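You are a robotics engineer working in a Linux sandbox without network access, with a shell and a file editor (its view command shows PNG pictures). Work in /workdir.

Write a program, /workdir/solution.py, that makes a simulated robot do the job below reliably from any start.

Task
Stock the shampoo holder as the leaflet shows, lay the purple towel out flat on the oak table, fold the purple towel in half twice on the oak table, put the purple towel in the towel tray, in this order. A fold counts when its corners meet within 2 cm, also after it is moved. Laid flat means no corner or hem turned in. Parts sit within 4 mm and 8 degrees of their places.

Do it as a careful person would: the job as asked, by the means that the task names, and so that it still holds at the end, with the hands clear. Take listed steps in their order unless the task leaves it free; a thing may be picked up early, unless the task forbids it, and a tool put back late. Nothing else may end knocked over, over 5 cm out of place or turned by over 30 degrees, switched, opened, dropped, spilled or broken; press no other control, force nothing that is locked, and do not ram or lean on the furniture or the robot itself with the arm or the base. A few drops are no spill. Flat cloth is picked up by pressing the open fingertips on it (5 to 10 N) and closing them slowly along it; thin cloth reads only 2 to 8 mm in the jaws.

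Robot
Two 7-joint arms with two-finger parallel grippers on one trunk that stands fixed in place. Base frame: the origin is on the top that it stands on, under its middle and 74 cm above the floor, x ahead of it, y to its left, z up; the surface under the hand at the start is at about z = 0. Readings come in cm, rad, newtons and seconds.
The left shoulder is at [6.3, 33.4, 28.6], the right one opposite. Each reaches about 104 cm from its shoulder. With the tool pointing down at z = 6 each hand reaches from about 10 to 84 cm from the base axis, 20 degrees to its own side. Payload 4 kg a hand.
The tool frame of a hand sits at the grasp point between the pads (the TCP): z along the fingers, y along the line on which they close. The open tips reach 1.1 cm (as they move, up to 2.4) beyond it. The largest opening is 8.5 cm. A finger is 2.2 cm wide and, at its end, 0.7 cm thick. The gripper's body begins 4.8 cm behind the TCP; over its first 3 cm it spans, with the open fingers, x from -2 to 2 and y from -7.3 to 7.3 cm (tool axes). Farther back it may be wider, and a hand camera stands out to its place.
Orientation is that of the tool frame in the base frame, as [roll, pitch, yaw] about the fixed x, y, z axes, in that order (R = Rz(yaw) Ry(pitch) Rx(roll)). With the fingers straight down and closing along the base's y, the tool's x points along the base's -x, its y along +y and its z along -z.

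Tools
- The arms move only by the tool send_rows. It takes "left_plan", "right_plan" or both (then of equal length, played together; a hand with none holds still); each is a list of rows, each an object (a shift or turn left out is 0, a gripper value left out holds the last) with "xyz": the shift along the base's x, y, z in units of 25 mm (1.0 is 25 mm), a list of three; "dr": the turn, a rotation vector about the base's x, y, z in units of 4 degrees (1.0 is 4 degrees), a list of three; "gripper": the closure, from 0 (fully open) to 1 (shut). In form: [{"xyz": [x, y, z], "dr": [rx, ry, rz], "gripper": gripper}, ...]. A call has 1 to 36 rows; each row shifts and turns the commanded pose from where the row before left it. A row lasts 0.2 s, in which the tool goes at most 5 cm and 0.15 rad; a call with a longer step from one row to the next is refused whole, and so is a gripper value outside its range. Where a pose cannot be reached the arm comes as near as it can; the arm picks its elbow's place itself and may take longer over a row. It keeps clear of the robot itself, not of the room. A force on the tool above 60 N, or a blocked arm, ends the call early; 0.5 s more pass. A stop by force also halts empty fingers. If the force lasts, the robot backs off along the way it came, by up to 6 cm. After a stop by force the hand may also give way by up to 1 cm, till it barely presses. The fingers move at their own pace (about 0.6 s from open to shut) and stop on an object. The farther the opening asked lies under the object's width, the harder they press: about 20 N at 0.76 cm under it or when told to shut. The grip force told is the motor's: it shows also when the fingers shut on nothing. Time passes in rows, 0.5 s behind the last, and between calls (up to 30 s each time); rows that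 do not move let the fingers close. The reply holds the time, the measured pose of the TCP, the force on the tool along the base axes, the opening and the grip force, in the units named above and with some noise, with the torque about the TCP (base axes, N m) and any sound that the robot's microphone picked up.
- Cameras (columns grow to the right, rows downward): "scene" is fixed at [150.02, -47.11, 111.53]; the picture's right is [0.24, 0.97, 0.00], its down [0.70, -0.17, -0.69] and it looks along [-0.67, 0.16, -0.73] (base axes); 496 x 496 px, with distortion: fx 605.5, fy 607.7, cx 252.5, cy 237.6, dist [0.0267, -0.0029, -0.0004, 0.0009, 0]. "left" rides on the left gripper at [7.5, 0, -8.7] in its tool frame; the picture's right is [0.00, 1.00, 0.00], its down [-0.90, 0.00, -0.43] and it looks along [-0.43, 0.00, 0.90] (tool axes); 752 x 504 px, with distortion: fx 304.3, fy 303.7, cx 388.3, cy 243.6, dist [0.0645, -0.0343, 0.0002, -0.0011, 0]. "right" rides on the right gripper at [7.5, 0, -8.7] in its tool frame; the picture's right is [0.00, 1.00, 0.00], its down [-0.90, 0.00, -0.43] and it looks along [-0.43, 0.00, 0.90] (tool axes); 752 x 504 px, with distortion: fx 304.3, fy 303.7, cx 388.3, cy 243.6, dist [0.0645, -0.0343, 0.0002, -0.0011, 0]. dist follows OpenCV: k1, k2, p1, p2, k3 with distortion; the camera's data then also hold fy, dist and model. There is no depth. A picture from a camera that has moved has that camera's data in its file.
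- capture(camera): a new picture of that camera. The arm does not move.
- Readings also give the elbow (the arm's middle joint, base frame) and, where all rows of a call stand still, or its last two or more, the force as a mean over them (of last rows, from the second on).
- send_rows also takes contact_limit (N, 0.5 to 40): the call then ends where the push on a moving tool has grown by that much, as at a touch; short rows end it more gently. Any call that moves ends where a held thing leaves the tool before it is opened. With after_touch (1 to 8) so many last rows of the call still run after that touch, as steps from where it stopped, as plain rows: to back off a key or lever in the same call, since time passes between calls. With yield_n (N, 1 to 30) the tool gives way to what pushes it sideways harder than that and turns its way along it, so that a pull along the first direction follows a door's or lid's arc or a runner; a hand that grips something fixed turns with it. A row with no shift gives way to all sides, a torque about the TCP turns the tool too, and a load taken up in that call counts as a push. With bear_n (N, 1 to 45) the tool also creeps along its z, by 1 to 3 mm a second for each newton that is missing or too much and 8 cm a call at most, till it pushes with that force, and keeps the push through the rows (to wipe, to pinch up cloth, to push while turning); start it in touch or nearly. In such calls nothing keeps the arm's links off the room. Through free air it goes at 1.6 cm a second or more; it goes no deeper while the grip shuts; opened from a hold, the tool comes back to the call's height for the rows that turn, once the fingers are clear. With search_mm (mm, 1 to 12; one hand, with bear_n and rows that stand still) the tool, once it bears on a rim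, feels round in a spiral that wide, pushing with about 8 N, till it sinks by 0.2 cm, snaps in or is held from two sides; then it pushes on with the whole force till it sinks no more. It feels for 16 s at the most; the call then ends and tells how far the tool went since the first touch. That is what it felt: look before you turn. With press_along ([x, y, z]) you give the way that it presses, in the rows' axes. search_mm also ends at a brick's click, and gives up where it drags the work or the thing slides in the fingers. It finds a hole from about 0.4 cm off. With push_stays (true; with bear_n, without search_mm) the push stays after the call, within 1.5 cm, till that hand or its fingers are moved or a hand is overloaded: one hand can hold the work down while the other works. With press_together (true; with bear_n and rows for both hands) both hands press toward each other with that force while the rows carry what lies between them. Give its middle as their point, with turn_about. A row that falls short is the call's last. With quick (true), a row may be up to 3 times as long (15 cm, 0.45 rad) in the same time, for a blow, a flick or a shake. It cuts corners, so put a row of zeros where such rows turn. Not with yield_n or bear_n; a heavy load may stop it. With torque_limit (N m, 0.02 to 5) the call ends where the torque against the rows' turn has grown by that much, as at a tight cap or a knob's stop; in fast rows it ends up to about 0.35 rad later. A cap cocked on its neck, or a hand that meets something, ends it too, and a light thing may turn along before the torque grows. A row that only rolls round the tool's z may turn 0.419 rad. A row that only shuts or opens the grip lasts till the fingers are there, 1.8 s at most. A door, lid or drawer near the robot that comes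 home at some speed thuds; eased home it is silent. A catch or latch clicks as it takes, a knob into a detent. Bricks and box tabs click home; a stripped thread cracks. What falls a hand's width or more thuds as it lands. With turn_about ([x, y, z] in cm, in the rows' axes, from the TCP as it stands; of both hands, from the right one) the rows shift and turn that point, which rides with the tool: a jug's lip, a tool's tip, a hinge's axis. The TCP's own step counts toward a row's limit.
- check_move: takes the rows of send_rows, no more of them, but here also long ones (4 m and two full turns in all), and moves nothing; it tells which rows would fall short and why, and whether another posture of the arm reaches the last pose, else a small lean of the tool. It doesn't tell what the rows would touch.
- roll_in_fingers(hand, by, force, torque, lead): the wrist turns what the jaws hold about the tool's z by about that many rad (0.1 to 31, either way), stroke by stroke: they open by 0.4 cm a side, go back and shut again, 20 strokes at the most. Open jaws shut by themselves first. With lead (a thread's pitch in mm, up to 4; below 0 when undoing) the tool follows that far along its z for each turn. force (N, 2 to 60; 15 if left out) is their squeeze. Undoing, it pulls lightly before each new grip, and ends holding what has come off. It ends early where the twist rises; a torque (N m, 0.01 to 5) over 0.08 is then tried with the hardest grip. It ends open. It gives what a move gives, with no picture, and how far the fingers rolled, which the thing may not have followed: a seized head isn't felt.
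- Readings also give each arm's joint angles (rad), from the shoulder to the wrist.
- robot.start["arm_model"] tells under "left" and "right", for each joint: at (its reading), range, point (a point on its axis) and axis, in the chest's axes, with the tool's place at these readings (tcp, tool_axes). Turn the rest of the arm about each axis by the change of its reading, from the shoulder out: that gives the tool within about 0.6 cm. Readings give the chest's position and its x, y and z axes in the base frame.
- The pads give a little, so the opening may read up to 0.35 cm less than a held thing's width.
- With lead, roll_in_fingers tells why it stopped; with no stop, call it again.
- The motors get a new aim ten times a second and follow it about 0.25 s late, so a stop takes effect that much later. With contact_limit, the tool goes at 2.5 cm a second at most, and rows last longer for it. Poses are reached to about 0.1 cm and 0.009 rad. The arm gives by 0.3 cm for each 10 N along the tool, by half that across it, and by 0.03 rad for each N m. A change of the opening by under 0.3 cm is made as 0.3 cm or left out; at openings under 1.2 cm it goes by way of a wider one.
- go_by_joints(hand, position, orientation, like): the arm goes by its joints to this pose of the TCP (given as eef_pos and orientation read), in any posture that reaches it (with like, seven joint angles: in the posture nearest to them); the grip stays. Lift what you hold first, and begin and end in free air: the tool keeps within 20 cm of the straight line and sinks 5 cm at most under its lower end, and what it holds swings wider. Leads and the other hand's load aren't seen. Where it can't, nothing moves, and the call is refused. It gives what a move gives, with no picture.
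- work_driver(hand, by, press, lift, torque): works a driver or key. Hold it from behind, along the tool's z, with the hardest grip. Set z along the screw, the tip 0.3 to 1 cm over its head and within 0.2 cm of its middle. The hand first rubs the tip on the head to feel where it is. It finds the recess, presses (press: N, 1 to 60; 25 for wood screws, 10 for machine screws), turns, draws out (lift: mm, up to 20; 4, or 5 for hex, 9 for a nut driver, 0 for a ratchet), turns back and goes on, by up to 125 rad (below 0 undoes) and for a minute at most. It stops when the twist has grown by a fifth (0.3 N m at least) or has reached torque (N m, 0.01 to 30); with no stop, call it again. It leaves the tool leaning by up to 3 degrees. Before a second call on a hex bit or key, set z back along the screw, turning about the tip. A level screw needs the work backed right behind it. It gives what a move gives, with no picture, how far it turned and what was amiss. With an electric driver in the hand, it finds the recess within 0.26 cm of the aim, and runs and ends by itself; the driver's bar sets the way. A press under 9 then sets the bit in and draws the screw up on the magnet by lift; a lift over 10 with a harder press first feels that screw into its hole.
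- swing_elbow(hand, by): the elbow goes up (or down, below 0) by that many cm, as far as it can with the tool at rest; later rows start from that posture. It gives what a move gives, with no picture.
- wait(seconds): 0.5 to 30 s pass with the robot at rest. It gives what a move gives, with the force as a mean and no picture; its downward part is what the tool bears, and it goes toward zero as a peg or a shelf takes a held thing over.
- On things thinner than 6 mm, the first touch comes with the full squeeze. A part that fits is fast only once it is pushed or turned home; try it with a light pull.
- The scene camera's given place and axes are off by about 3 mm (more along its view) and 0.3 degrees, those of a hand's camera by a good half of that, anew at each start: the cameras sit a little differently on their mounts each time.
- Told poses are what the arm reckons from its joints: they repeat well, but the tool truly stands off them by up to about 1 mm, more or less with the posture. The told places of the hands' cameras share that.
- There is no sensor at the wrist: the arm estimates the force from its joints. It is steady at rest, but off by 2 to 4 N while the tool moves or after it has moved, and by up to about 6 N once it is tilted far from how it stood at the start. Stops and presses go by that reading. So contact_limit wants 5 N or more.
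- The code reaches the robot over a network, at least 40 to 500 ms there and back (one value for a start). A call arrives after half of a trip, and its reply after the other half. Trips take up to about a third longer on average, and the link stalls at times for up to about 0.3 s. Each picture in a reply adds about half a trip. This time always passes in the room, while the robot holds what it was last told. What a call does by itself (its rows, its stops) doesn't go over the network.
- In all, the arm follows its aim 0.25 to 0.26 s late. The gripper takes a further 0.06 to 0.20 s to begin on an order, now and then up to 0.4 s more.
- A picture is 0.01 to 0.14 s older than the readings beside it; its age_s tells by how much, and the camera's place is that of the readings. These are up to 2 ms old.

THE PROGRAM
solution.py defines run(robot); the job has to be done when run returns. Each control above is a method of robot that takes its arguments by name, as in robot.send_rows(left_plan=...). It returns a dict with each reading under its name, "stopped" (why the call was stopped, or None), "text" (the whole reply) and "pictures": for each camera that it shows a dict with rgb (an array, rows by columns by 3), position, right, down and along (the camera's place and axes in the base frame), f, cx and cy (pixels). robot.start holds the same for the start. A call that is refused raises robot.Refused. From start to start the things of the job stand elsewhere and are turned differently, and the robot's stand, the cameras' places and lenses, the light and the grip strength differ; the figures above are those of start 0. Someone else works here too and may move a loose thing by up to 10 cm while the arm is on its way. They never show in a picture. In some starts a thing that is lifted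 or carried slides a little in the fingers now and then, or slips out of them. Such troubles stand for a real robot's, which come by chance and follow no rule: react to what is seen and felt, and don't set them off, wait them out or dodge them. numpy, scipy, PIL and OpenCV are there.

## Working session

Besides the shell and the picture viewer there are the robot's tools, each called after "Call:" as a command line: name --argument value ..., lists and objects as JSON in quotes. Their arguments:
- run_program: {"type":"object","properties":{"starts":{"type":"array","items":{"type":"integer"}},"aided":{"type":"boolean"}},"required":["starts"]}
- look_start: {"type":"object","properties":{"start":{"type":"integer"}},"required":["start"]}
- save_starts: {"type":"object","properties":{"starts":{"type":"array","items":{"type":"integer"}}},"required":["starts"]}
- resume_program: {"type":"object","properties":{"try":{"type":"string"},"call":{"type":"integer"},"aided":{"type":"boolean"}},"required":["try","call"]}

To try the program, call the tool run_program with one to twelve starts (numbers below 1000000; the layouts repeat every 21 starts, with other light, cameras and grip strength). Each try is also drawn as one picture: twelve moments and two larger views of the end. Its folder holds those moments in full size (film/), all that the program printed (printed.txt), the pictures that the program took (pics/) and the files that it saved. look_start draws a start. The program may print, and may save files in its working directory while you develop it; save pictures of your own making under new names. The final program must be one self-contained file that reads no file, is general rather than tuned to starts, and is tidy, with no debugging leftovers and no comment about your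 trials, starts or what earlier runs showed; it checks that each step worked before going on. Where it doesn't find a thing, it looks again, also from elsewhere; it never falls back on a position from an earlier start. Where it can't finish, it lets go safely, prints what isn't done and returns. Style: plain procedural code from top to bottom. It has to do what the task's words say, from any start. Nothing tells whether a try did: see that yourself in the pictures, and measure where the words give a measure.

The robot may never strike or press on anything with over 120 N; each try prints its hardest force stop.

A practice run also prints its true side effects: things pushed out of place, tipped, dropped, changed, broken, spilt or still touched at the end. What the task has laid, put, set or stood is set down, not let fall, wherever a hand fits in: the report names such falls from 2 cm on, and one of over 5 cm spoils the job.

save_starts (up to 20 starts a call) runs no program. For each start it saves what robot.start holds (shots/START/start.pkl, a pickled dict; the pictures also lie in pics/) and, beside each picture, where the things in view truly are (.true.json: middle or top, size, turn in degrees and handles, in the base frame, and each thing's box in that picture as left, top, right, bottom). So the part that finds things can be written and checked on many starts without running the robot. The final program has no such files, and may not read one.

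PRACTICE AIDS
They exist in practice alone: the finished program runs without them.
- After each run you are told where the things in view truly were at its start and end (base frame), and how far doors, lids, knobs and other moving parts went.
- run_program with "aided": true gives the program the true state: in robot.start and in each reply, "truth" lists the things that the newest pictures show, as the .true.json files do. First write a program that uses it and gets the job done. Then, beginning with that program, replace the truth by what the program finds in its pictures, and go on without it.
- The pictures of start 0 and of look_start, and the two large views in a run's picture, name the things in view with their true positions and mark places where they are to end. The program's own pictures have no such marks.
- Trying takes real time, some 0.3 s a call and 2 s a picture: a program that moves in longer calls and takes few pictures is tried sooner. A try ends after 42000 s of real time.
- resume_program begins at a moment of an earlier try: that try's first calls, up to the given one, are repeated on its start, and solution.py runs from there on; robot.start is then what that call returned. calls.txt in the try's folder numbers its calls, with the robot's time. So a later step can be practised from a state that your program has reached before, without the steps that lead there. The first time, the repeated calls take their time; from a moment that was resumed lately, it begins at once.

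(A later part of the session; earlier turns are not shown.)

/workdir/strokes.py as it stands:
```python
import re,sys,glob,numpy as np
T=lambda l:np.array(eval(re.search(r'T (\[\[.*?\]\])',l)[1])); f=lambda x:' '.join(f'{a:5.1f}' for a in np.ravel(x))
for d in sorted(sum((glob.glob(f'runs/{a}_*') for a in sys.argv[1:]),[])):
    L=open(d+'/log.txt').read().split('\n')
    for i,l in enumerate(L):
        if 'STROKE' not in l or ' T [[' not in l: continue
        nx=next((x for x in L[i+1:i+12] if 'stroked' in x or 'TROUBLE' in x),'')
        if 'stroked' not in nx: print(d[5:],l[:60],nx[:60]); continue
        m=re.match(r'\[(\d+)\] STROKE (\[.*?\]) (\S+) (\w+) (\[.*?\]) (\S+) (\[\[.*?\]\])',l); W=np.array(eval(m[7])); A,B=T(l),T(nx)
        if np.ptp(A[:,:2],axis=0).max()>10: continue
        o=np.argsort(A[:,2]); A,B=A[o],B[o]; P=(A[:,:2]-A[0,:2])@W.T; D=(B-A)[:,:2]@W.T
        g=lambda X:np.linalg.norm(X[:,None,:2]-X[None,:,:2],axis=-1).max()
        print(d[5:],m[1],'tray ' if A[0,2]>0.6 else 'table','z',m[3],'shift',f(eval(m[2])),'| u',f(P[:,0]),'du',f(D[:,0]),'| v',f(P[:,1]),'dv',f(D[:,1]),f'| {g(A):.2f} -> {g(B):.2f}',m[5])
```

```bash
cd /workdir; python3 strokes.py 056 057 | sed 's/_start/:/' | sort -k3,3 -k5,5n | cut -c1-210; python3 f1all.py 055 056 057 | head -3; python3 f1all.py 057 | tail -26
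```

```text
056:182 [1118] STROKE [0.0, -1.4] 0.7 left [0.0, 0.0] 4.3 [[-0.736,  [1118] TROUBLE the right hand has no free way
056:182 [1155] STROKE [0.0, -1.4] 0.7 left [0.0, 0.0] 4.5 [[-0.734,  [1155] TROUBLE the right hand has no free way
057:147 1144 table z 1.65 shift   1.3  -1.5 | u   0.0   0.1   0.1  -1.1 du   1.3   1.3   1.4   1.4 | v   0.0   0.6   1.2   0.8 dv  -1.5  -1.5  -1.6  -1.5 | 1.32 -> 1.30 [0.0, 0.0]
057:162 1067 table z 1.65 shift   1.0  -1.0 | u   0.0   0.5  -0.0  -1.2 du   1.0   1.0   1.0   1.0 | v   0.0  -0.8  -0.1   0.5 dv  -1.0  -1.1  -1.0  -1.0 | 2.14 -> 2.20 [0.0, 0.0]
057:162 1106 table z 1.65 shift   1.1  -1.1 | u   0.0   0.5   0.0  -1.2 du   1.1   1.1   1.1   1.2 | v   0.0  -0.9  -0.1   0.5 dv  -1.2  -1.1  -1.2  -1.2 | 2.20 -> 2.06 [0.0, 0.0]
057:162 1144 table z 1.65 shift   0.9  -0.9 | u   0.0   0.5   0.0  -1.1 du   0.9   0.9   0.9   0.9 | v   0.0  -0.8  -0.1   0.5 dv  -0.9  -1.0  -0.9  -0.9 | 2.06 -> 2.13 [0.0, 0.0]
057:164 696 table z 1.65 shift   1.1  -1.4 | u   0.0   0.6   0.3  -1.1 du   1.1   1.1   1.1   1.2 | v   0.0   0.4   1.1   1.2 dv  -1.5  -1.5  -1.5  -1.5 | 1.84 -> 1.79 [0.0, 0.0]
057:164 746 table z 1.65 shift   1.5  -1.5 | u   0.0   0.5   0.3  -1.1 du   1.5   1.5   1.5   1.5 | v   0.0   0.4   1.1   1.2 dv  -1.6  -1.6  -1.6  -1.5 | 1.79 -> 1.88 [0.0, 0.0]
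057:164 797 table z 1.65 shift   1.4  -1.4 | u   0.0   0.5   0.2  -1.2 du   1.4   1.4   1.5   1.6 | v   0.0   0.4   1.1   1.2 dv  -1.4  -1.4  -1.5  -1.4 | 1.88 -> 1.75 [0.0, 0.0]
057:175 1238 table z 1.65 shift   2.5  -1.4 | u   0.0   0.9   0.7  -0.8 du   2.3   2.4   2.4   2.5 | v   0.0   0.5   1.0   0.9 dv  -1.4  -1.3  -1.4  -1.3 | 1.80 -> 1.66 [0.0, 0.0]
057:152 665 tray  z 1.7 shift   0.5   1.4 | u   0.0  -0.3  -0.4  -1.7 du   0.0   0.0   0.0   0.9 | v   0.0  -0.5   0.3   1.7 dv   0.0   0.2   0.6   1.1 | 2.62 -> 3.12 [0.0, 0.0]
057:153 1338 tray  z 1.7 shift   0.1   1.5 | u   0.0   1.1   0.9  -0.2 du   0.0   0.2   0.2   0.2 | v   0.0  -1.1  -1.0  -2.6 dv   0.0   0.5   0.6   1.1 | 2.57 -> 1.57 [0.0, 0.0]
057:162 766 tray  z 1.7 shift  -0.9  -1.2 | u   0.0   0.9   0.4  -1.6 du   0.0  -0.3  -0.5  -0.6 | v   0.0  -0.4  -0.2  -0.4 dv   0.0  -0.4  -0.5  -0.6 | 2.50 -> 2.81 [-0.2, 0.0]
057:164 1059 tray  z 1.7 shift   1.5   0.2 | u   0.0   1.8   0.9  -0.2 du   0.0   0.2   0.8   1.0 | v   0.0  -0.5   0.8   1.5 dv   0.0  -0.0   0.1  -0.0 | 2.82 -> 2.34 [0.0, 0.0]
057:152 678 tray  z 1.9 shift   0.3  -1.5 | u   0.0  -0.5  -1.4  -1.1 du   0.0   0.1   0.3   0.2 | v   0.0  -0.8   1.8  -0.0 dv   0.0  -0.7  -1.1  -1.0 | 2.69 -> 2.25 [0.0, 0.0]
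057:153 1320 tray  z 1.9 shift  -1.0  -1.1 | u   0.0   1.0   0.7   0.6 du   0.0   0.0   0.0  -1.1 | v   0.0  -0.2  -0.1  -0.6 dv   0.0   0.0   0.0  -0.9 | 0.98 -> 1.89 [0.0, 0.0]
057:162 775 tray  z 1.9 shift   1.1   1.1 | u   0.0   0.6  -0.1  -2.2 du   0.0   0.4   0.6   1.2 | v   0.0  -0.8  -0.7  -1.0 dv   0.0  -0.0   0.2   0.5 | 2.81 -> 2.02 [-0.2, 0.0]
057:164 1046 tray  z 1.9 shift   0.0   1.5 | u   0.0   1.7   0.7  -1.1 du   0.0   0.1  -0.0  -0.1 | v   0.0  -0.4   0.7   1.1 dv   0.0   0.1   0.4   1.3 | 3.14 -> 4.02 [0.0, 0.0]
056:158 745 tray  z 2.1 shift   1.2  -0.5 | u   0.0   0.5   0.1  -1.6 du   0.0   0.0   0.0   0.9 | v   0.0  -0.4  -0.2  -0.1 dv   0.0   0.0   0.0  -0.3 | 2.11 -> 1.20 [-0.2, 0.0]
056:158 810 tray  z 2.1 shift  -0.0   1.5 | u   0.0   0.5   0.1  -0.8 du   0.0   0.0   0.0   0.1 | v   0.0  -0.4  -0.2  -0.9 dv   0.0   0.0   0.6   1.3 | 1.39 -> 1.53 [0.0, 0.0]
057:147 1319 tray  z 2.1 shift   2.0  -0.5 | u   0.0   0.3   0.2  -1.3 du   0.0   1.0   1.1   1.7 | v   0.0  -0.3   0.4  -0.1 dv   0.0  -0.4  -0.4  -0.5 | 1.66 -> 1.43 [0.0, 0.0]
057:149 623 tray  z 2.1 shift   1.5   0.6 | u   0.0  -0.1  -0.5  -1.6 du   0.0   0.2   0.7   1.1 | v   0.0   0.0  -0.2  -0.4 dv   0.0  -0.0   0.3   0.6 | 1.65 -> 0.71 [-0.2, 0.0]
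057:152 568 tray  z 2.1 shift   0.2  -1.0 | u   0.0  -0.4  -0.6  -1.0 du   0.0   0.0   0.0  -0.0 | v   0.0  -0.6  -0.3   0.7 dv   0.0   0.0   0.0  -0.6 | 1.43 -> 1.00 [0.0, 0.0]
057:152 650 tray  z 2.1 shift   0.6   1.4 | u   0.0  -0.4  -0.6  -1.0 du   0.0   0.1   0.2  -0.9 | v   0.0  -0.6  -0.3   0.0 dv   0.0   0.1   0.6   1.6 | 1.00 -> 2.69 [0.0, 0.0]
057:152 672 tray  z 2.1 shift  -0.8  -1.3 | u   0.0  -0.8  -0.3  -0.4 du   0.1  -0.5  -0.2  -0.6 | v   0.0   2.8  -0.3   1.0 dv   0.1  -0.9  -0.4  -0.9 | 3.12 -> 2.69 [0.0, 0.0]
057:153 1254 tray  z 2.1 shift   1.0   1.1 | u   0.0   0.9   0.6  -0.1 du   0.0   0.1   0.1   0.8 | v   0.0  -0.3  -0.2  -1.4 dv   0.0   0.1   0.1   0.9 | 1.50 -> 0.98 [0.0, 0.0]
057:153 1330 tray  z 2.1 shift   0.4  -1.5 | u   0.0   1.0   0.7  -0.4 du   0.0   0.2   0.2   0.3 | v   0.0  -0.2  -0.1  -1.5 dv   0.0  -0.9  -0.9  -1.1 | 1.89 -> 2.57 [0.0, 0.0]
057:153 1345 tray  z 2.1 shift  -1.3  -0.7 | u   0.0   1.3   1.1   0.1 du   0.0  -0.2  -0.3  -1.1 | v   0.0  -0.6  -0.3  -1.5 dv   0.0  -0.0  -0.4  -0.6 | 1.57 -> 2.64 [0.0, 0.0]
057:162 699 tray  z 2.1 shift   1.8  -0.3 | u   0.0   0.9   0.4  -1.4 du   0.0   0.0   0.0   1.3 | v   0.0  -0.4  -0.2  -0.3 dv   0.0   0.0   0.0  -0.2 | 2.30 -> 1.00 [-0.2, 0.0]
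057:162 755 tray  z 2.1 shift  -1.4  -0.4 | u   0.0   0.9   0.4  -0.1 du   0.0   0.0   0.0  -1.5 | v   0.0  -0.4  -0.2  -0.5 dv   0.0   0.0   0.0   0.1 | 1.00 -> 2.50 [-0.2, 0.0]
057:162 783 tray  z 2.1 shift   0.0  -1.5 | u   0.0   1.0   0.5  -1.0 du   0.0   0.0   0.0   0.1 | v   0.0  -0.8  -0.5  -0.5 dv   0.0   0.0   0.0  -0.9 | 2.02 -> 1.99 [-0.2, 0.0]
057:164 1032 tray  z 2.1 shift  -1.4   0.6 | u   0.0   1.9   1.7   0.5 du   0.0  -0.2  -1.0  -1.5 | v   0.0  -0.5   0.3   0.4 dv   0.0   0.0   0.4   0.7 | 1.97 -> 3.14 [0.0, 0.0]
057:164 1053 tray  z 2.1 shift   1.0  -1.1 | u   0.0   1.8  -1.1   0.6 du   0.0   0.0   0.9   0.3 | v   0.0  -0.4   2.4   1.1 dv   0.0  -0.1  -1.0  -0.3 | 4.02 -> 2.82 [0.0, 0.0]
057:164 953 tray  z 2.1 shift   1.0  -0.5 | u   0.0   1.7   1.1  -0.5 du   0.0   0.2   0.5   1.0 | v   0.0  -0.3   0.6   0.9 dv   0.0  -0.2  -0.3  -0.5 | 2.53 -> 1.97 [0.0, 0.0]
056:158 818 tray  z 2.35 shift   1.1  -1.0 | u   0.0   0.5   0.1  -0.8 du   0.0   0.0   0.0   0.4 | v   0.0  -0.4   0.4   0.4 dv   0.0   0.0   0.0  -0.4 | 1.53 -> 0.98 [-0.2, 0.0]
056:158 801 tray  z 2.6 shift  -0.3  -1.5 | u   0.0   0.5   0.1  -0.7 du   0.0   0.0   0.0  -0.1 | v   0.0  -0.4  -0.2  -0.5 dv   0.0   0.0   0.0  -0.4 | 1.20 -> 1.39 [0.0, 0.0]
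055 23 goal u,v far u,v   0.8  -0.5   1.4   0.6 sd   0.3   1.5   0.5   1.7 | laid   0.9  -3.0   1.4  -3.0 | bottom at laid   0.4  -0.6 sd   0.5   0.6
056 23 goal u,v far u,v   1.0  -0.3   1.5   0.8 sd   0.3   0.6   0.3   0.8 | laid   1.0  -2.8   1.5  -3.1 | bottom at laid   0.3  -0.5 sd   0.7   0.7
057 24 goal u,v far u,v   0.7   0.2   1.1   0.5 sd   0.4   0.5   0.4   0.9 | laid   0.8  -2.6   1.1  -3.4 | bottom at laid   0.1  -0.4 sd   0.3   0.5
057 24 goal u,v far u,v   0.7   0.2   1.1   0.5 sd   0.4   0.5   0.4   0.9 | laid   0.8  -2.6   1.1  -3.4 | bottom at laid   0.1  -0.4 sd   0.3   0.5
goal u v, far u v | laid goal u v, far u v | bottom@laid g f | bottom after g f | top spring g f | diag skew | z0 bottom g f top g f | z laid
057 162   0.5  -0.8   1.3  -0.9 |   1.2  -2.8   1.3  -3.6 |  -0.4  -0.9 |  -0.2  -1.8 |   1.8   0.9 |  -0.7 |   1.1   1.1   0.4   0.3 |   2.2   1.1
057 182   0.7   0.3   0.5  -0.7 |   0.7  -2.7   0.5  -3.6 |   0.1   0.0 |   0.0   0.1 |   3.0   3.0 |  -1.4 |   0.3   0.4   0.4   0.3 |   1.2   1.3
057 152   0.2   0.2   1.3  -0.5 |  -1.4  -2.7   1.6  -3.5 |   0.3  -0.8 |  -0.5  -0.9 |   2.4   2.1 |   0.4 |   0.3   1.4   0.7   1.2 |   3.4   2.4
057 175   0.8   0.2   1.1  -0.5 |   0.9  -2.6   1.3  -3.2 |   0.4  -0.1 |   0.2   0.1 |   3.0   2.8 |  -1.5 |   1.0   1.6   0.3   0.3 |   1.2   1.1
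057 156   0.5   0.0   0.8  -0.3 |   0.7  -2.6   1.5  -3.2 |   0.1   0.0 |  -0.2   0.0 |   2.4   2.9 |   0.0 |   0.3   0.7   0.3   0.3 |   1.2   1.2
057 147  -0.1  -0.4   0.7  -0.1 |   0.1  -2.6   0.7  -3.5 |  -0.6   0.0 |  -1.1  -0.1 |   1.2   3.3 |  -0.6 |   1.3   0.4   0.6   0.3 |   3.0   1.3
057 147   0.1   0.4   0.9   0.1 |   0.5  -2.7   0.9  -3.4 |   0.1  -0.4 |   0.1  -0.2 |   3.2   3.3 |  -0.3 |   0.7   1.3   0.3   0.4 |   1.2   1.5
057 164   0.6   0.2   0.5   0.2 |   0.9  -2.6   0.5  -3.4 |   0.1  -0.1 |   0.1   0.0 |   3.0   3.6 |  -0.5 |   1.3   1.3   0.3   0.3 |   1.4   1.3
057 153   0.4  -1.2   1.8   0.2 |   1.0  -2.4   1.6  -3.3 |  -0.3  -0.6 |  -0.5  -0.5 |   0.7   3.0 |  -0.7 |   1.5   1.1   0.6   0.3 |   2.0   1.3
057 150   0.6   0.6   1.1   0.3 |   0.7  -2.3   0.8  -3.7 |   0.1  -0.6 |   0.1  -0.6 |   3.0   3.5 |  -0.0 |   1.3   0.8   0.3   0.3 |   1.4   1.2
057 162   1.1  -0.1   1.4   0.3 |   1.7  -3.0   1.3  -3.7 |   0.7  -0.8 |   0.6  -0.7 |   3.5   3.3 |   0.2 |   0.9   0.9   0.3   0.3 |   1.6   1.2
057 150   0.6  -0.1   1.5   0.4 |   0.8  -2.3   1.0  -3.7 |   0.2  -0.6 |   0.2  -0.5 |   2.4   3.5 |  -0.1 |   1.5   0.8   0.5   0.3 |   1.5   1.2
057 152   1.0   1.0   1.4   0.4 |   1.2  -2.5   1.1  -3.2 |   0.1  -0.4 |  -1.3  -0.5 |   2.2   3.1 |  -0.0 |   0.3   0.7   0.3   0.3 |   1.2   1.2
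057 175   1.0  -0.0   0.9   0.5 |   1.2  -2.8   1.3  -3.4 |   0.4   0.1 |   0.3   0.6 |   3.1   4.5 |  -0.1 |   0.9   0.3   0.3   1.4 |   1.2   3.5
057 148   0.9   0.4   1.4   0.6 |   1.3  -2.8   1.2  -3.9 |   0.2   1.0 |   0.0   1.0 |   3.2   5.5 |  -0.4 |   0.3   0.3   0.3   0.3 |   1.6   1.5
057 149   0.2   0.5   0.8   0.6 |  -0.0  -2.6   0.9  -3.4 |  -0.1  -0.4 |  -0.8  -0.4 |   2.3   3.6 |  -0.5 |   0.3   0.3   0.9   0.5 |   3.6   1.8
057 156   1.0   0.5   1.2   0.6 |   1.2  -2.3   1.3  -3.3 |   0.1  -0.2 |   0.1  -1.3 |   2.9   2.6 |   0.9 |   1.1   0.5   0.3   0.3 |   1.3   1.0
057 148   0.8   0.7   1.0   0.6 |   1.1  -2.5   1.6  -3.9 |   0.1  -1.4 |   0.4  -2.4 |   3.6   2.1 |  -1.3 |   0.3   0.6   0.9   1.1 |   3.9   1.7
057 182   0.0   0.4   0.6   0.7 |   0.2  -2.6   1.5  -3.3 |   0.3  -0.2 |  -0.3  -0.1 |   2.8   3.9 |  -0.5 |   0.3   0.3   1.1   1.3 |   3.8   3.4
057 166   1.2   0.5   1.4   0.8 |   1.4  -2.3   1.5  -3.0 |   0.2   0.1 |  -0.5  -0.2 |   2.3   3.6 |   0.7 |   0.4   0.4   0.3   0.5 |   1.7   2.6
057 182   0.4   0.4   1.1   1.0 |   0.5  -2.6   1.1  -3.5 |   0.1  -0.9 |  -0.4  -0.8 |   2.6   3.7 |   0.1 |   0.3   0.8   0.5   0.3 |   1.2   1.4
057 153   1.5  -0.1   1.3   1.9 |   1.6  -3.0   1.1  -3.3 |   0.2  -1.6 |  -0.1  -1.4 |   2.8   3.8 |  -0.1 |   0.3   1.3   0.3   0.8 |   1.6   1.3
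057 166   0.9   0.1   1.9   2.7 |   0.4  -2.1   1.9  -2.9 |   0.4   0.1 |   0.4   0.1 |   2.6   5.7 |   0.1 |   1.4   1.3   1.4   0.3 |   3.5   1.2
057 153   1.7   0.1   1.3   2.9 |   2.0  -2.7  -0.1  -3.3 |   0.6   0.2 |   0.7   0.4 |   3.5   6.6 |   2.0 |   1.0   2.3   0.5   0.6 |   1.6   1.3Exception ignored on flushing sys.stdout:
BrokenPipeError: [Errno 32] Broken pipe
```

```bash
cd /workdir; awk -F'[][]' '$2>=600 && $2<=720' runs/057_start149/log.txt | cut -c1-220 | head -50; grep -h "TROUBLE" runs/057_*/log.txt | cut -d' ' -f2-12 | sed 's/\[\[.*//' | sort | uniq -c
```

```text
      EST 1.30 u   0.7   0.7   1.0  -0.2 v   0.3   0.9   0.8   0.4 support 41 shots [65, 66, 67, 68, 69]
[605]    shut True -0.15 0.95 [-0.6, 2.4, 7.4]
[609]    laid [1.06] T [[78.2, 62.5, 1.4], [78.3, 62.5, 0.9], [76.8, 62.1, 2.6], [77.8, 62.3, 2.0]] open 0.24 top 4.7 gaps 01:0.1 32:1.0 03:0.4 12:1.6 02:1.5 13:0.5
[617]    shot 74 left call 340
[617] towel [67.5, 55.76, 0.01] [21.56, 13.42] area 0.247 1 T [[78.2, 62.5, 1.4], [78.3, 62.5, 0.9], [76.7, 62.1, 2.6], [77.8, 62.3, 2.0]] open 0.25 top 3.5 gaps 01:0.1 32:1.1 03:0.4 12:1.6 02:1.6 13:0.5
[617] sizes [[21.35, 21.3], [13.0, 13.33]] 0.964 tray 3.1
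[617] STAGE 4
[618]    shot 75 left call 343
[618] tray [67.94, 55.55, 1.57] [67.96, 55.55, 1.57] 1.0 [[68.0, 55.5, 1.1], ('tilt', 0), ('foot_top_z', [0.0, 2.2])]
[621]    view T [[78.2, 62.5, 1.4], [78.3, 62.5, 0.9], [76.7, 62.1, 2.6], [77.8, 62.3, 2.0]] open 0.25 top 3.5 gaps 01:0.1 32:1.1 03:0.4 12:1.6 02:1.6 13:0.5
[621]    shot 76 left call 346
[623]    view T [[78.2, 62.5, 1.4], [78.3, 62.5, 0.9], [76.7, 62.1, 2.6], [77.8, 62.3, 2.0]] open 0.25 top 3.5 gaps 01:0.1 32:1.1 03:0.4 12:1.6 02:1.6 13:0.5
[623]    shot 77 left call 349
[623] CORNERS tray 
[623] STROKE [1.5, 0.6] 2.1 left [-0.2, 0.0] 4.2 [[1.0, 0.006], [-0.006, 1.0]] T [[78.2, 62.5, 1.4], [78.3, 62.5, 0.9], [76.7, 62.1, 2.6], [77.8, 62.3, 2.0]] open 0.25 top 3.5 gaps 01:0.1 32:1.1 03:0.4 12:1.6 02:1.6 13:0
[640]    stroked T [[78.4, 62.5, 1.4], [78.3, 62.5, 0.8], [77.8, 62.7, 2.6], [78.5, 62.6, 2.0]] open 0.26 top 3.0 gaps 01:0.1 32:0.7 03:0.1 12:0.5 02:0.6 13:0.2
[643]    shot 78 left call 356
[643] towel [67.72, 55.89, 0.02] [21.63, 13.56] area 0.249 1 T [[78.4, 62.5, 1.4], [78.3, 62.5, 0.8], [77.8, 62.7, 2.6], [78.5, 62.6, 2.0]] open 0.26 top 3.0 gaps 01:0.1 32:0.7 03:0.1 12:0.5 02:0.6 13:0.2
[643] sizes [[21.43, 21.31], [13.04, 13.5]] 0.96 tray 2.75
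[643] STAGE 4
[646]    view T [[78.4, 62.5, 1.4], [78.3, 62.5, 0.8], [77.8, 62.7, 2.6], [78.5, 62.6, 2.0]] open 0.26 top 3.0 gaps 01:0.1 32:0.7 03:0.1 12:0.5 02:0.6 13:0.2
[646]    shot 79 left call 360
[646] TROUBLE the towel's corners were not seen
[653]    shot 80 left call 363
[653] towel [67.73, 55.98, 0.01] [21.72, 13.69] area 0.25 1 T [[78.4, 62.5, 1.4], [78.3, 62.5, 0.8], [77.8, 62.7, 2.6], [78.5, 62.6, 2.0]] open 0.26 top 3.0 gaps 01:0.1 32:0.7 03:0.1 12:0.5 02:0.6 13:0.2
[653] sizes [[21.55, 21.35], [13.07, 13.64]] 0.953 tray 2.62
[653] STAGE 4
[656]    view T [[78.4, 62.5, 1.4], [78.3, 62.5, 0.8], [77.8, 62.7, 2.6], [78.5, 62.6, 2.0]] open 0.26 top 3.0 gaps 01:0.1 32:0.7 03:0.1 12:0.5 02:0.6 13:0.2
[656]    shot 81 left call 367
[656] TROUBLE the towel's corners were not seen
[662]    shot 82 left call 370
[662] towel [67.71, 55.96, 0.01] [21.67, 13.69] area 0.25 1 T [[78.4, 62.5, 1.4], [78.3, 62.5, 0.8], [77.8, 62.7, 2.6], [78.5, 62.6, 2.0]] open 0.26 top 3.0 gaps 01:0.1 32:0.7 03:0.1 12:0.5 02:0.6 13:0.2
[662] sizes [[21.47, 21.44], [13.05, 13.5]] 0.954 tray 2.67
[662] STAGE 4
[664]    view T [[78.4, 62.5, 1.4], [78.3, 62.5, 0.8], [77.8, 62.7, 2.6], [78.5, 62.6, 2.0]] open 0.26 top 3.0 gaps 01:0.1 32:0.7 03:0.1 12:0.5 02:0.6 13:0.2
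[664]    shot 83 left call 374
[664] TROUBLE the towel's corners were not seen
[671]    shot 84 left call 377
[671] towel [67.65, 55.97, 0.02] [21.65, 13.62] area 0.25 1 T [[78.4, 62.5, 1.4], [78.3, 62.5, 0.8], [77.8, 62.7, 2.6], [78.5, 62.6, 2.0]] open 0.26 top 3.0 gaps 01:0.1 32:0.7 03:0.1 12:0.5 02:0.6 13:0.2
[671] sizes [[21.45, 21.44], [13.06, 13.52]] 0.959 tray 2.6
[671] STAGE 4
[673]    view T [[78.4, 62.5, 1.4], [78.3, 62.5, 0.8], [77.8, 62.7, 2.6], [78.5, 62.6, 2.0]] open 0.26 top 3.0 gaps 01:0.1 32:0.7 03:0.1 12:0.5 02:0.6 13:0.2
[673]    shot 85 left call 381
[673] TROUBLE the towel's corners were not seen
[681]    shot 86 left call 384
[681] towel [67.65, 55.93, 0.01] [21.69, 13.67] area 0.25 1 T [[78.4, 62.5, 1.4], [78.3, 62.5, 0.8], [77.8, 62.7, 2.6], [78.5, 62.6, 2.0]] open 0.26 top 3.0 gaps 01:0.1 32:0.7 03:0.1 12:0.5 02:0.6 13:0.2
[681] sizes [[21.49, 21.36], [13.05, 13.54]] 0.955 tray 2.69
[681] STAGE 4
[683]    view T [[78.4, 62.5, 1.4], [78.3, 62.5, 0.8], [77.8, 62.7, 2.6], [78.5, 62.6, 2.0]] open 0.26 top 3.0 gaps 01:0.1 32:0.7 03:0.1 12:0.5 02:0.6 13:0.2
[683]    shot 87 left call 388
     17 TROUBLE not all corners are to be seen
      2 TROUBLE the corners do not meet
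      1 TROUBLE the left hand did not arrive
      3 TROUBLE the right hand did not arrive 
      1 TROUBLE the right hand has no free way
      1 TROUBLE the towel does not lie in the tray
      1 TROUBLE the towel is not in the fingers
      1 TROUBLE the towel is not where it was
      1 TROUBLE the towel slipped
      6 TROUBLE the towel's corners were not seen
```

```bash
cd /workdir; ls; wc -l src/*; cat build.sh; cat /tmp/ed.py
```

```text
__pycache__
build.sh
ca.py
carry.py
cb.py
cc.py
cev.py
cfit.py
colstat.py
crop.py
cshow.py
cv.py
dev.py
exp
f1all.py
fa.py
fb.py
fit4.py
fit5.py
fit6.py
fit7.py
flat.py
fm.py
fold.py
fold1.py
la.py
lg.sh
lib0.py
maps.py
mock.py
mont.py
pa.py
pairs.py
pics
queue.json
ra.py
res.py
runs
scan.sh
scan.txt
seq.py
sh.py
shots
solution.py
src
start0
strokes.py
sv.py
t_carry.py
t_col.py
t_core.py
t_dim.py
t_dim2.py
t_dim3.py
t_elb.py
t_f.py
t_f2.py
t_h.py
t_hand.py
t_hold.py
t_hold2.py
t_hold3.py
t_k4.py
t_k9.py
t_leaf.py
t_ly.py
t_nad.py
t_or.py
t_pl.py
t_pl2.py
t_see.py
t_see2.py
t_slide.py
t_sp.py
t_sv.py
t_sv2.py
t_tr.py
t_tw.py
t_tw2.py
t_tw3.py
t_v.py
tab.py
trayp.py
tw.py
v
worlds.pkl
worlds.py
   386 src/a_core.py
   405 src/b_see.py
   430 src/c_stock.py
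   426 src/d_towel.py
   186 src/d_view.py
   237 src/e_fold.py
    17 src/e_main.py
    72 src/z_dev.py
  2159 total
#!/bin/bash
cd /workdir; cat src/[a-e]_*.py src/z_dev.py "$@" > solution.py; python3 -m py_compile solution.py && wc -l solution.py
import re
def sub(s, a, b):
    assert s.count(a) == 1, (s.count(a), a)
    return s.replace(a, b)
def swap(s, name, new):
    i = s.index('def %s(' % name); j = re.compile(r'\n\n\n(?=\S)|\Z').search(s, i).start()
    return s[:i] + new.strip('\n') + s[j:]
def cut(s, name):
    i = s.index('def %s(' % name); m = re.compile(r'\n\n\n(?=\S)|\Z').search(s, i)
    return s[:i] + s[m.end():], s[i:m.start()]
```

```bash
cd /workdir; cat src/e_fold.py
```

```text
# ---------------------------------------------------------------- folding it and putting it away

RUMPLED, FLAT, HALVED, QUARTERED, IN_TRAY = range(5)
FOLDED = np.array([22.0, 13.2])
FOLLOW = np.array([(0, 0), (0, 0), (0, 0.35), (0.75, 0.8)])  # how far each layer goes along with a stroke, along each way
HANGING = np.array([(0, 0, 2.4, drop, radius) for drop, radius in ((3, 6.0), (7, 6.5), (11, 5.5))])


def fold_options(edge, inward, goal, style, apex, rise):
    """The two ways round in which a hand can take an edge and bring it over to a point in an arc."""
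    start, angles = held_point(edge, inward, style), np.linspace(0, np.pi, 9)[1:]
    shares = (1 - np.cos(angles)) / 4 + angles / (2 * np.pi)
    tips = start + shares[:, None] * (at_height(goal, rise) - start) + apex * np.sin(angles)[:, None] * UP
    return [((edge, inward, heading, style), tips, [heading] * len(tips), 0.0)
            for heading in bearing(inward) + np.array([1, -1]) * np.pi / 2]


def plan_first_fold(corners):
    """Brings one long edge over onto the other, with a hand at each end; also gives the ways to the open end and side."""
    plans = []
    for first, second, third, fourth in (corners, np.roll(corners, 2, 0)):
        along, onto = unit(second - first), unit(third - fourth)
        ends = ((first + INSET * along, fourth + INSET * onto), (second - INSET * along, third - INSET * onto))
        after, way = min((min(plan_second_fold(*pair, normal(onto))[0], 100), way) for pair, way in (((fourth, third), 1), ((third, fourth), -1)))
        offsets = [V['shear'] * way * onto - (V['short1'] - V['skew'] * way * end) * normal(onto) for end in (-1, 1)]
        cost, grips, routes = plan_hands({hand: fold_options(edge, normal(along), goal + offset, NIP, 9.0, 1.15)
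                                          for hand, (edge, goal), offset in zip(hands_for(first, second), ends, offsets)})
        plans.append((cost + 0.5 * after, grips, routes, np.array([way * onto, normal(onto)])))
    return cheapest(plans)


def plan_second_fold(corner, goal, side):
    """Brings one end over onto the other, given their open corners, such that the result can be carried to the tray."""
    inward = unit(goal - corner)
    edge, onto = corner - V['v2'] * side, goal - (V['v2'] - V['side2']) * side - V['short2'] * inward
    cost, grips, routes = cheapest(plan_hands({hand: fold_options(edge, inward, onto, WIDE_NIP, 15.0, 2.1)}) for hand in HANDS)
    return cost + min(plan_carry(goal, np.array([inward, side]))[0], 200), grips, routes


def plan_carry(corner, ways):
    """Pinches a ridge beside the open corner, so that all layers are held there, and trails the towel along the tray."""
    edge, tray, plans = corner - V['v3'] * ways[1], world['tray'], []
    start = held_point(edge, -ways[0], RIDGE)[:2]
    for along in (direction(tray[2] + np.pi / 2), direction(tray[2] - np.pi / 2)):
        swing = bearing(along) - bearing(ways[0])
        laid = ways @ turned(swing * UP)[:2, :2].T
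        tips = [at_height(start + shift @ ways, z) for *shift, z in ((-1, 0, 5), (-5, -1.5, 13), (-8, -2.5, 22))]
        tips += [at_height(tray[:2] + np.add(shift, V['at']) @ laid, z) for *shift, z in V['lay']]
        options = [((edge, -ways[0], heading, RIDGE), tips, [heading] * 3 + [heading + swing] * len(V['lay']), 0.0)
                   for heading in bearing(ways[0]) + np.array([1, -1]) * np.pi / 2]
        cost, grips, routes = cheapest(plan_hands({hand: options}) for hand in HANDS)
        plans.append((cost + min(plan_tug(tray[:2] + (V['at'][0] - 14, 0.5) @ laid, along)[0], 100), grips, routes, laid))
    return cheapest(plans)


def plan_tug(edge, inward):
    """Draws the folded end back along the tray, which pulls the ridge out of all layers."""
    start = held_point(edge, inward, TUG)[:2]
    tips = [at_height(start - shift * inward, 1.3) for shift in (1.0, (start - world['tray'][:2]) @ inward + V['pull'])]
    options = [((edge, inward, heading, TUG), tips, [heading] * 2, 0.0) for heading in bearing(inward) + np.array([1, -1]) * np.pi / 2]
    return cheapest(plan_hands({hand: options}) for hand in HANDS)


def stroke(corner, ways, shift, height):
    """Slides the upper layers near a corner by a shift along its ways, with two fingertips and the hand as upright as it can be."""
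    width, start = 5.0, corner - (6.0, 6.0) @ ways
    tips = np.array([at_height(start + share * shift @ ways, z) for share, z in ((0, 8), (0, height), (1, height), (1, 8))])
    rotations = (turned((bearing(ways[1]) + np.array([[1], [-1]]) * np.pi / 2) * UP)[:, None] @ LEANED).reshape(-1, 3, 3)
    positions = at_tip(tips[:, None], rotations, width)
    leaning = np.tile(length(LEANS) + 30 * LEANS[:, 1] ** 2, 2)
    gaps = np.array([room(hand, (positions, rotations), width).min(0) for hand in HANDS])
    side, best = np.unravel_index(np.argmin(0.3 * tightness(gaps) + leaning), gaps.shape)
    hand, poses = HANDS[side], [(position, rotations[best]) for position in positions[:, best]]
    log('STROKE', r1(shift), height, hand, r1(LEANS[best % len(LEANS)]), r1(gaps[side, best]), r1(ways, 3), tt())
    if gaps[side, best] < -0.3:
        raise Trouble('the towel cannot be reached where it lies')
    park(other(hand))
    travel(hand, poses[0], width)
    if not move({hand: poses[1:]}, 0.6):
        move({hand: [(pose(hand)[0] + 5 * UP, poses[0][1])]})
        raise Trouble('the hand met something')
    log('   stroked', tt())


def corners_meet(outline, tries, good, fair):
    """Whether the four corners meet well enough; if a stroke brings them closer, it is made and they have to be seen anew."""
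    corner = corner_of(outline, state['ways'])
    corners = measure_corners(corner, state['ways'])
    shifts = np.stack(np.meshgrid(*[np.arange(-2.5, 2.55, 0.1)] * 2), -1).reshape(-1, 2)
    gaps = widest_gap(corners + shifts[:, None] * FOLLOW)
    best = np.argmin(gaps + 0.08 * length(shifts))
    if good < widest_gap(corners) and gaps[best] < min(widest_gap(corners) - 0.15, fair) and tries['strokes'] < 3:
        tries['strokes'] += 1
        stroke(corner, state['ways'], shifts[best], V['z4'] + 0.45 * (within(world['tray'], TRAY, corner) > 0))
        return False
    if widest_gap(corners) > fair:
        raise Spoiled('the corners do not meet')
    return True


def make_fold(grips, routes, width):
    """Lifts an edge, checks that no layer of it stays behind, and lays it over."""
    take_towel(grips, routes)
    carry_towel({hand: poses[1:3] for hand, poses in routes.items()})
    for hand, (edge, inward, _, _) in grips.items():
        strip = edge + np.array([across * inward + along * normal(inward) for across in (0.7, 1.2, 1.7) for along in (-1, 0, 1)])
        purple, seen = sample(look(hand), 'purple', at_height(strip, 0.4))
        log('   left behind', r1((purple * seen).mean(), 2), r1(seen.mean(), 2), opening(hand), tt())
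        if (purple * seen).mean() > 0.5:
            carry_towel({hand: [poses[1], (poses[0][0] + 0.8 * UP, poses[0][1])] for hand, poses in routes.items()})
            release_towel(list(grips), width)
            raise Trouble('a layer was left behind')
    carry_towel({hand: poses[3:] for hand, poses in routes.items()})
    release_towel(list(grips), width)


def fold_once(outline):
    cost, grips, routes, state['ways'] = plan_first_fold(flat_corners(outline))
    log('plan F1', r1(cost))
    make_fold(grips, routes, 5.5)


def fold_again(outline):
    ways = state['ways']
    cost, grips, routes = plan_second_fold(corner_of(outline, ways * [[-1], [1]]), corner_of(outline, ways), ways[1])
    log('plan F2', r1(cost))
    make_fold(grips, routes, 6.5)
    note_towel(world['towel'] + np.r_[TOWEL[0] / 4 * ways[0], 0], FOLDED)


def locate_tray():
    """Notes where the tray stands now, looking the whole table over if it is not near to where it was."""
    for _ in range(3):
        view = look_over(world['tray'], world['tray'][2])
        place, quality = fit_place([view], 'thing', world['tray'], at_height(rectangle(TRAY), 2.2), 3.0, 0.6)
        log('tray', r1(world['tray'], 2), r1(place, 2), r1(quality, 2), tr('towel tray'))
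        if quality > 0.8:
            return note('tray', place)
        find_tray(tour(0.15))


def carry_to_tray(outline):
    """Lays the towel along the tray with its open end over the rim, where the ridge can fall open without folding in."""
    cost, grips, routes, ways = plan_carry(corner_of(outline, state['ways']), state['ways'])
    log('plan carry', r1(cost), r1(ways, 2))
    take_towel(grips, routes)
    (hand, poses), = routes.items()
    carry_towel({hand: poses[1:4]}, 1.5)
    travel(hand, poses[4], load=HANGING, ignore=['towel'], step=2.5)
    carry_towel({hand: poses[5:8]}, 1.2)
    carry_towel({hand: poses[8:]}, 0.6)
    release_towel([hand], OPEN)
    state['ways'] = ways
    note_towel(np.r_[world['tray'][:2] + 7 * ways[0], bearing(ways[0])], FOLDED)


def tug_into_tray(outline, along):
    cost, grips, routes = plan_tug(rim_point(outline, world['towel'][:2], -along), along)
    log('plan tug', r1(cost))
    take_towel(grips, routes)
    carry_towel({hand: poses[1:] for hand, poses in routes.items()}, 0.8)
    release_towel(list(grips), 6.0)
    note_towel(np.r_[world['tray'][:2], bearing(along)], FOLDED)


def folded_size(outline):
    """The length along two lines near the sides, and the width along two lines near the ends."""
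    place, size = box_of(outline)
    sizes = []
    for way, offset in ((direction(place[2]), size[1] / 2 - 2.5), (normal(direction(place[2])), size[0] / 2 - 2.5)):
        origins = [place[:2] + side * offset * normal(way) for side in (1, -1)]
        sizes.append([length(rim_point(outline, origin, way) - rim_point(outline, origin, -way)) for origin in origins])
    return np.array(sizes)


def stage_of(outline, before):
    """How far the towel has come, from its outline and the stage at which it last was."""
    sizes = folded_size(outline)
    log('sizes', r1(sizes, 2), r1(area(outline) / box_of(outline)[1].prod(), 3), 'tray', r1(within(world['tray'], TRAY, outline).min(), 2))
    if before >= QUARTERED and within(world['tray'], TRAY, world['towel']) > 0 and (abs(box_of(outline)[1] - FOLDED) < (6.0, 4.0)).all():
        return IN_TRAY
    if before >= HALVED and (abs(sizes.T - FOLDED) < (2.5, 2.0)).all():
        return QUARTERED
    if before in (FLAT, HALVED) and (abs(sizes.T - (TOWEL[0], FOLDED[1])) < (2.5, 1.5)).all():
        return HALVED
    return RUMPLED if flat_corners(outline) is None else FLAT


def finish_in_tray(outline, tries):
    """One step toward a towel that lies in the tray with its corners met; tells whether it already does."""
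    along = direction(world['tray'][2] + np.pi / 2)
    along *= np.sign(along @ state['ways'][0])
    if ((outline - world['tray'][:2]) @ along).max() > TRAY[1] / 2 - 0.8 and tries['rounds'] < 4:
        tug_into_tray(outline, along)
        return False
    if tries['strokes'] == 0:
        locate_tray()
    if within(world['tray'], TRAY, outline).min() < -0.6 or tries['rounds'] > 8:
        raise Spoiled('the towel does not lie in the tray')
    return corners_meet(outline, tries, 1.45, V['final'])


def put_towel_away():
    """Lays the towel flat, folds it twice and puts it in the tray, going by what each look shows."""
    choose_spread()
    stage, tries, state['lays'], state['shares'] = RUMPLED, Counter(), [], []
    for _ in range(V['rounds']):
        try:
            outline = observe_towel((0.4, 0.9, 1.4, 1.9, 1.9)[stage])
            before, stage = stage, stage_of(outline, stage)
            log('STAGE', stage)
            tries = tries if stage == before else Counter()
            tries['rounds'] += 1
            if stage >= HALVED:
                state.update(ways=own_ways(state['ways']), lays=[world['towel'][None, :2]] * 3, shares=[])
            if stage == RUMPLED or (stage < IN_TRAY and tries['rounds'] > 5):
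                stage = RUMPLED
                open_further(outline)
            elif stage == FLAT:
                fold_once(outline)
            elif stage == HALVED:
                fold_again(outline)
            elif stage == QUARTERED:
                if corners_meet(outline, tries, 1.55, V['table']):
                    locate_tray()
                    carry_to_tray(outline)
            elif finish_in_tray(outline, tries):
                return
        except Trouble as trouble:
            log('TROUBLE', trouble)
            stage = RUMPLED if isinstance(trouble, Spoiled) else stage
            with suppress(Trouble):
                set_towel_down()
            draw_back()
    raise Trouble('the towel would not go as planned')
```

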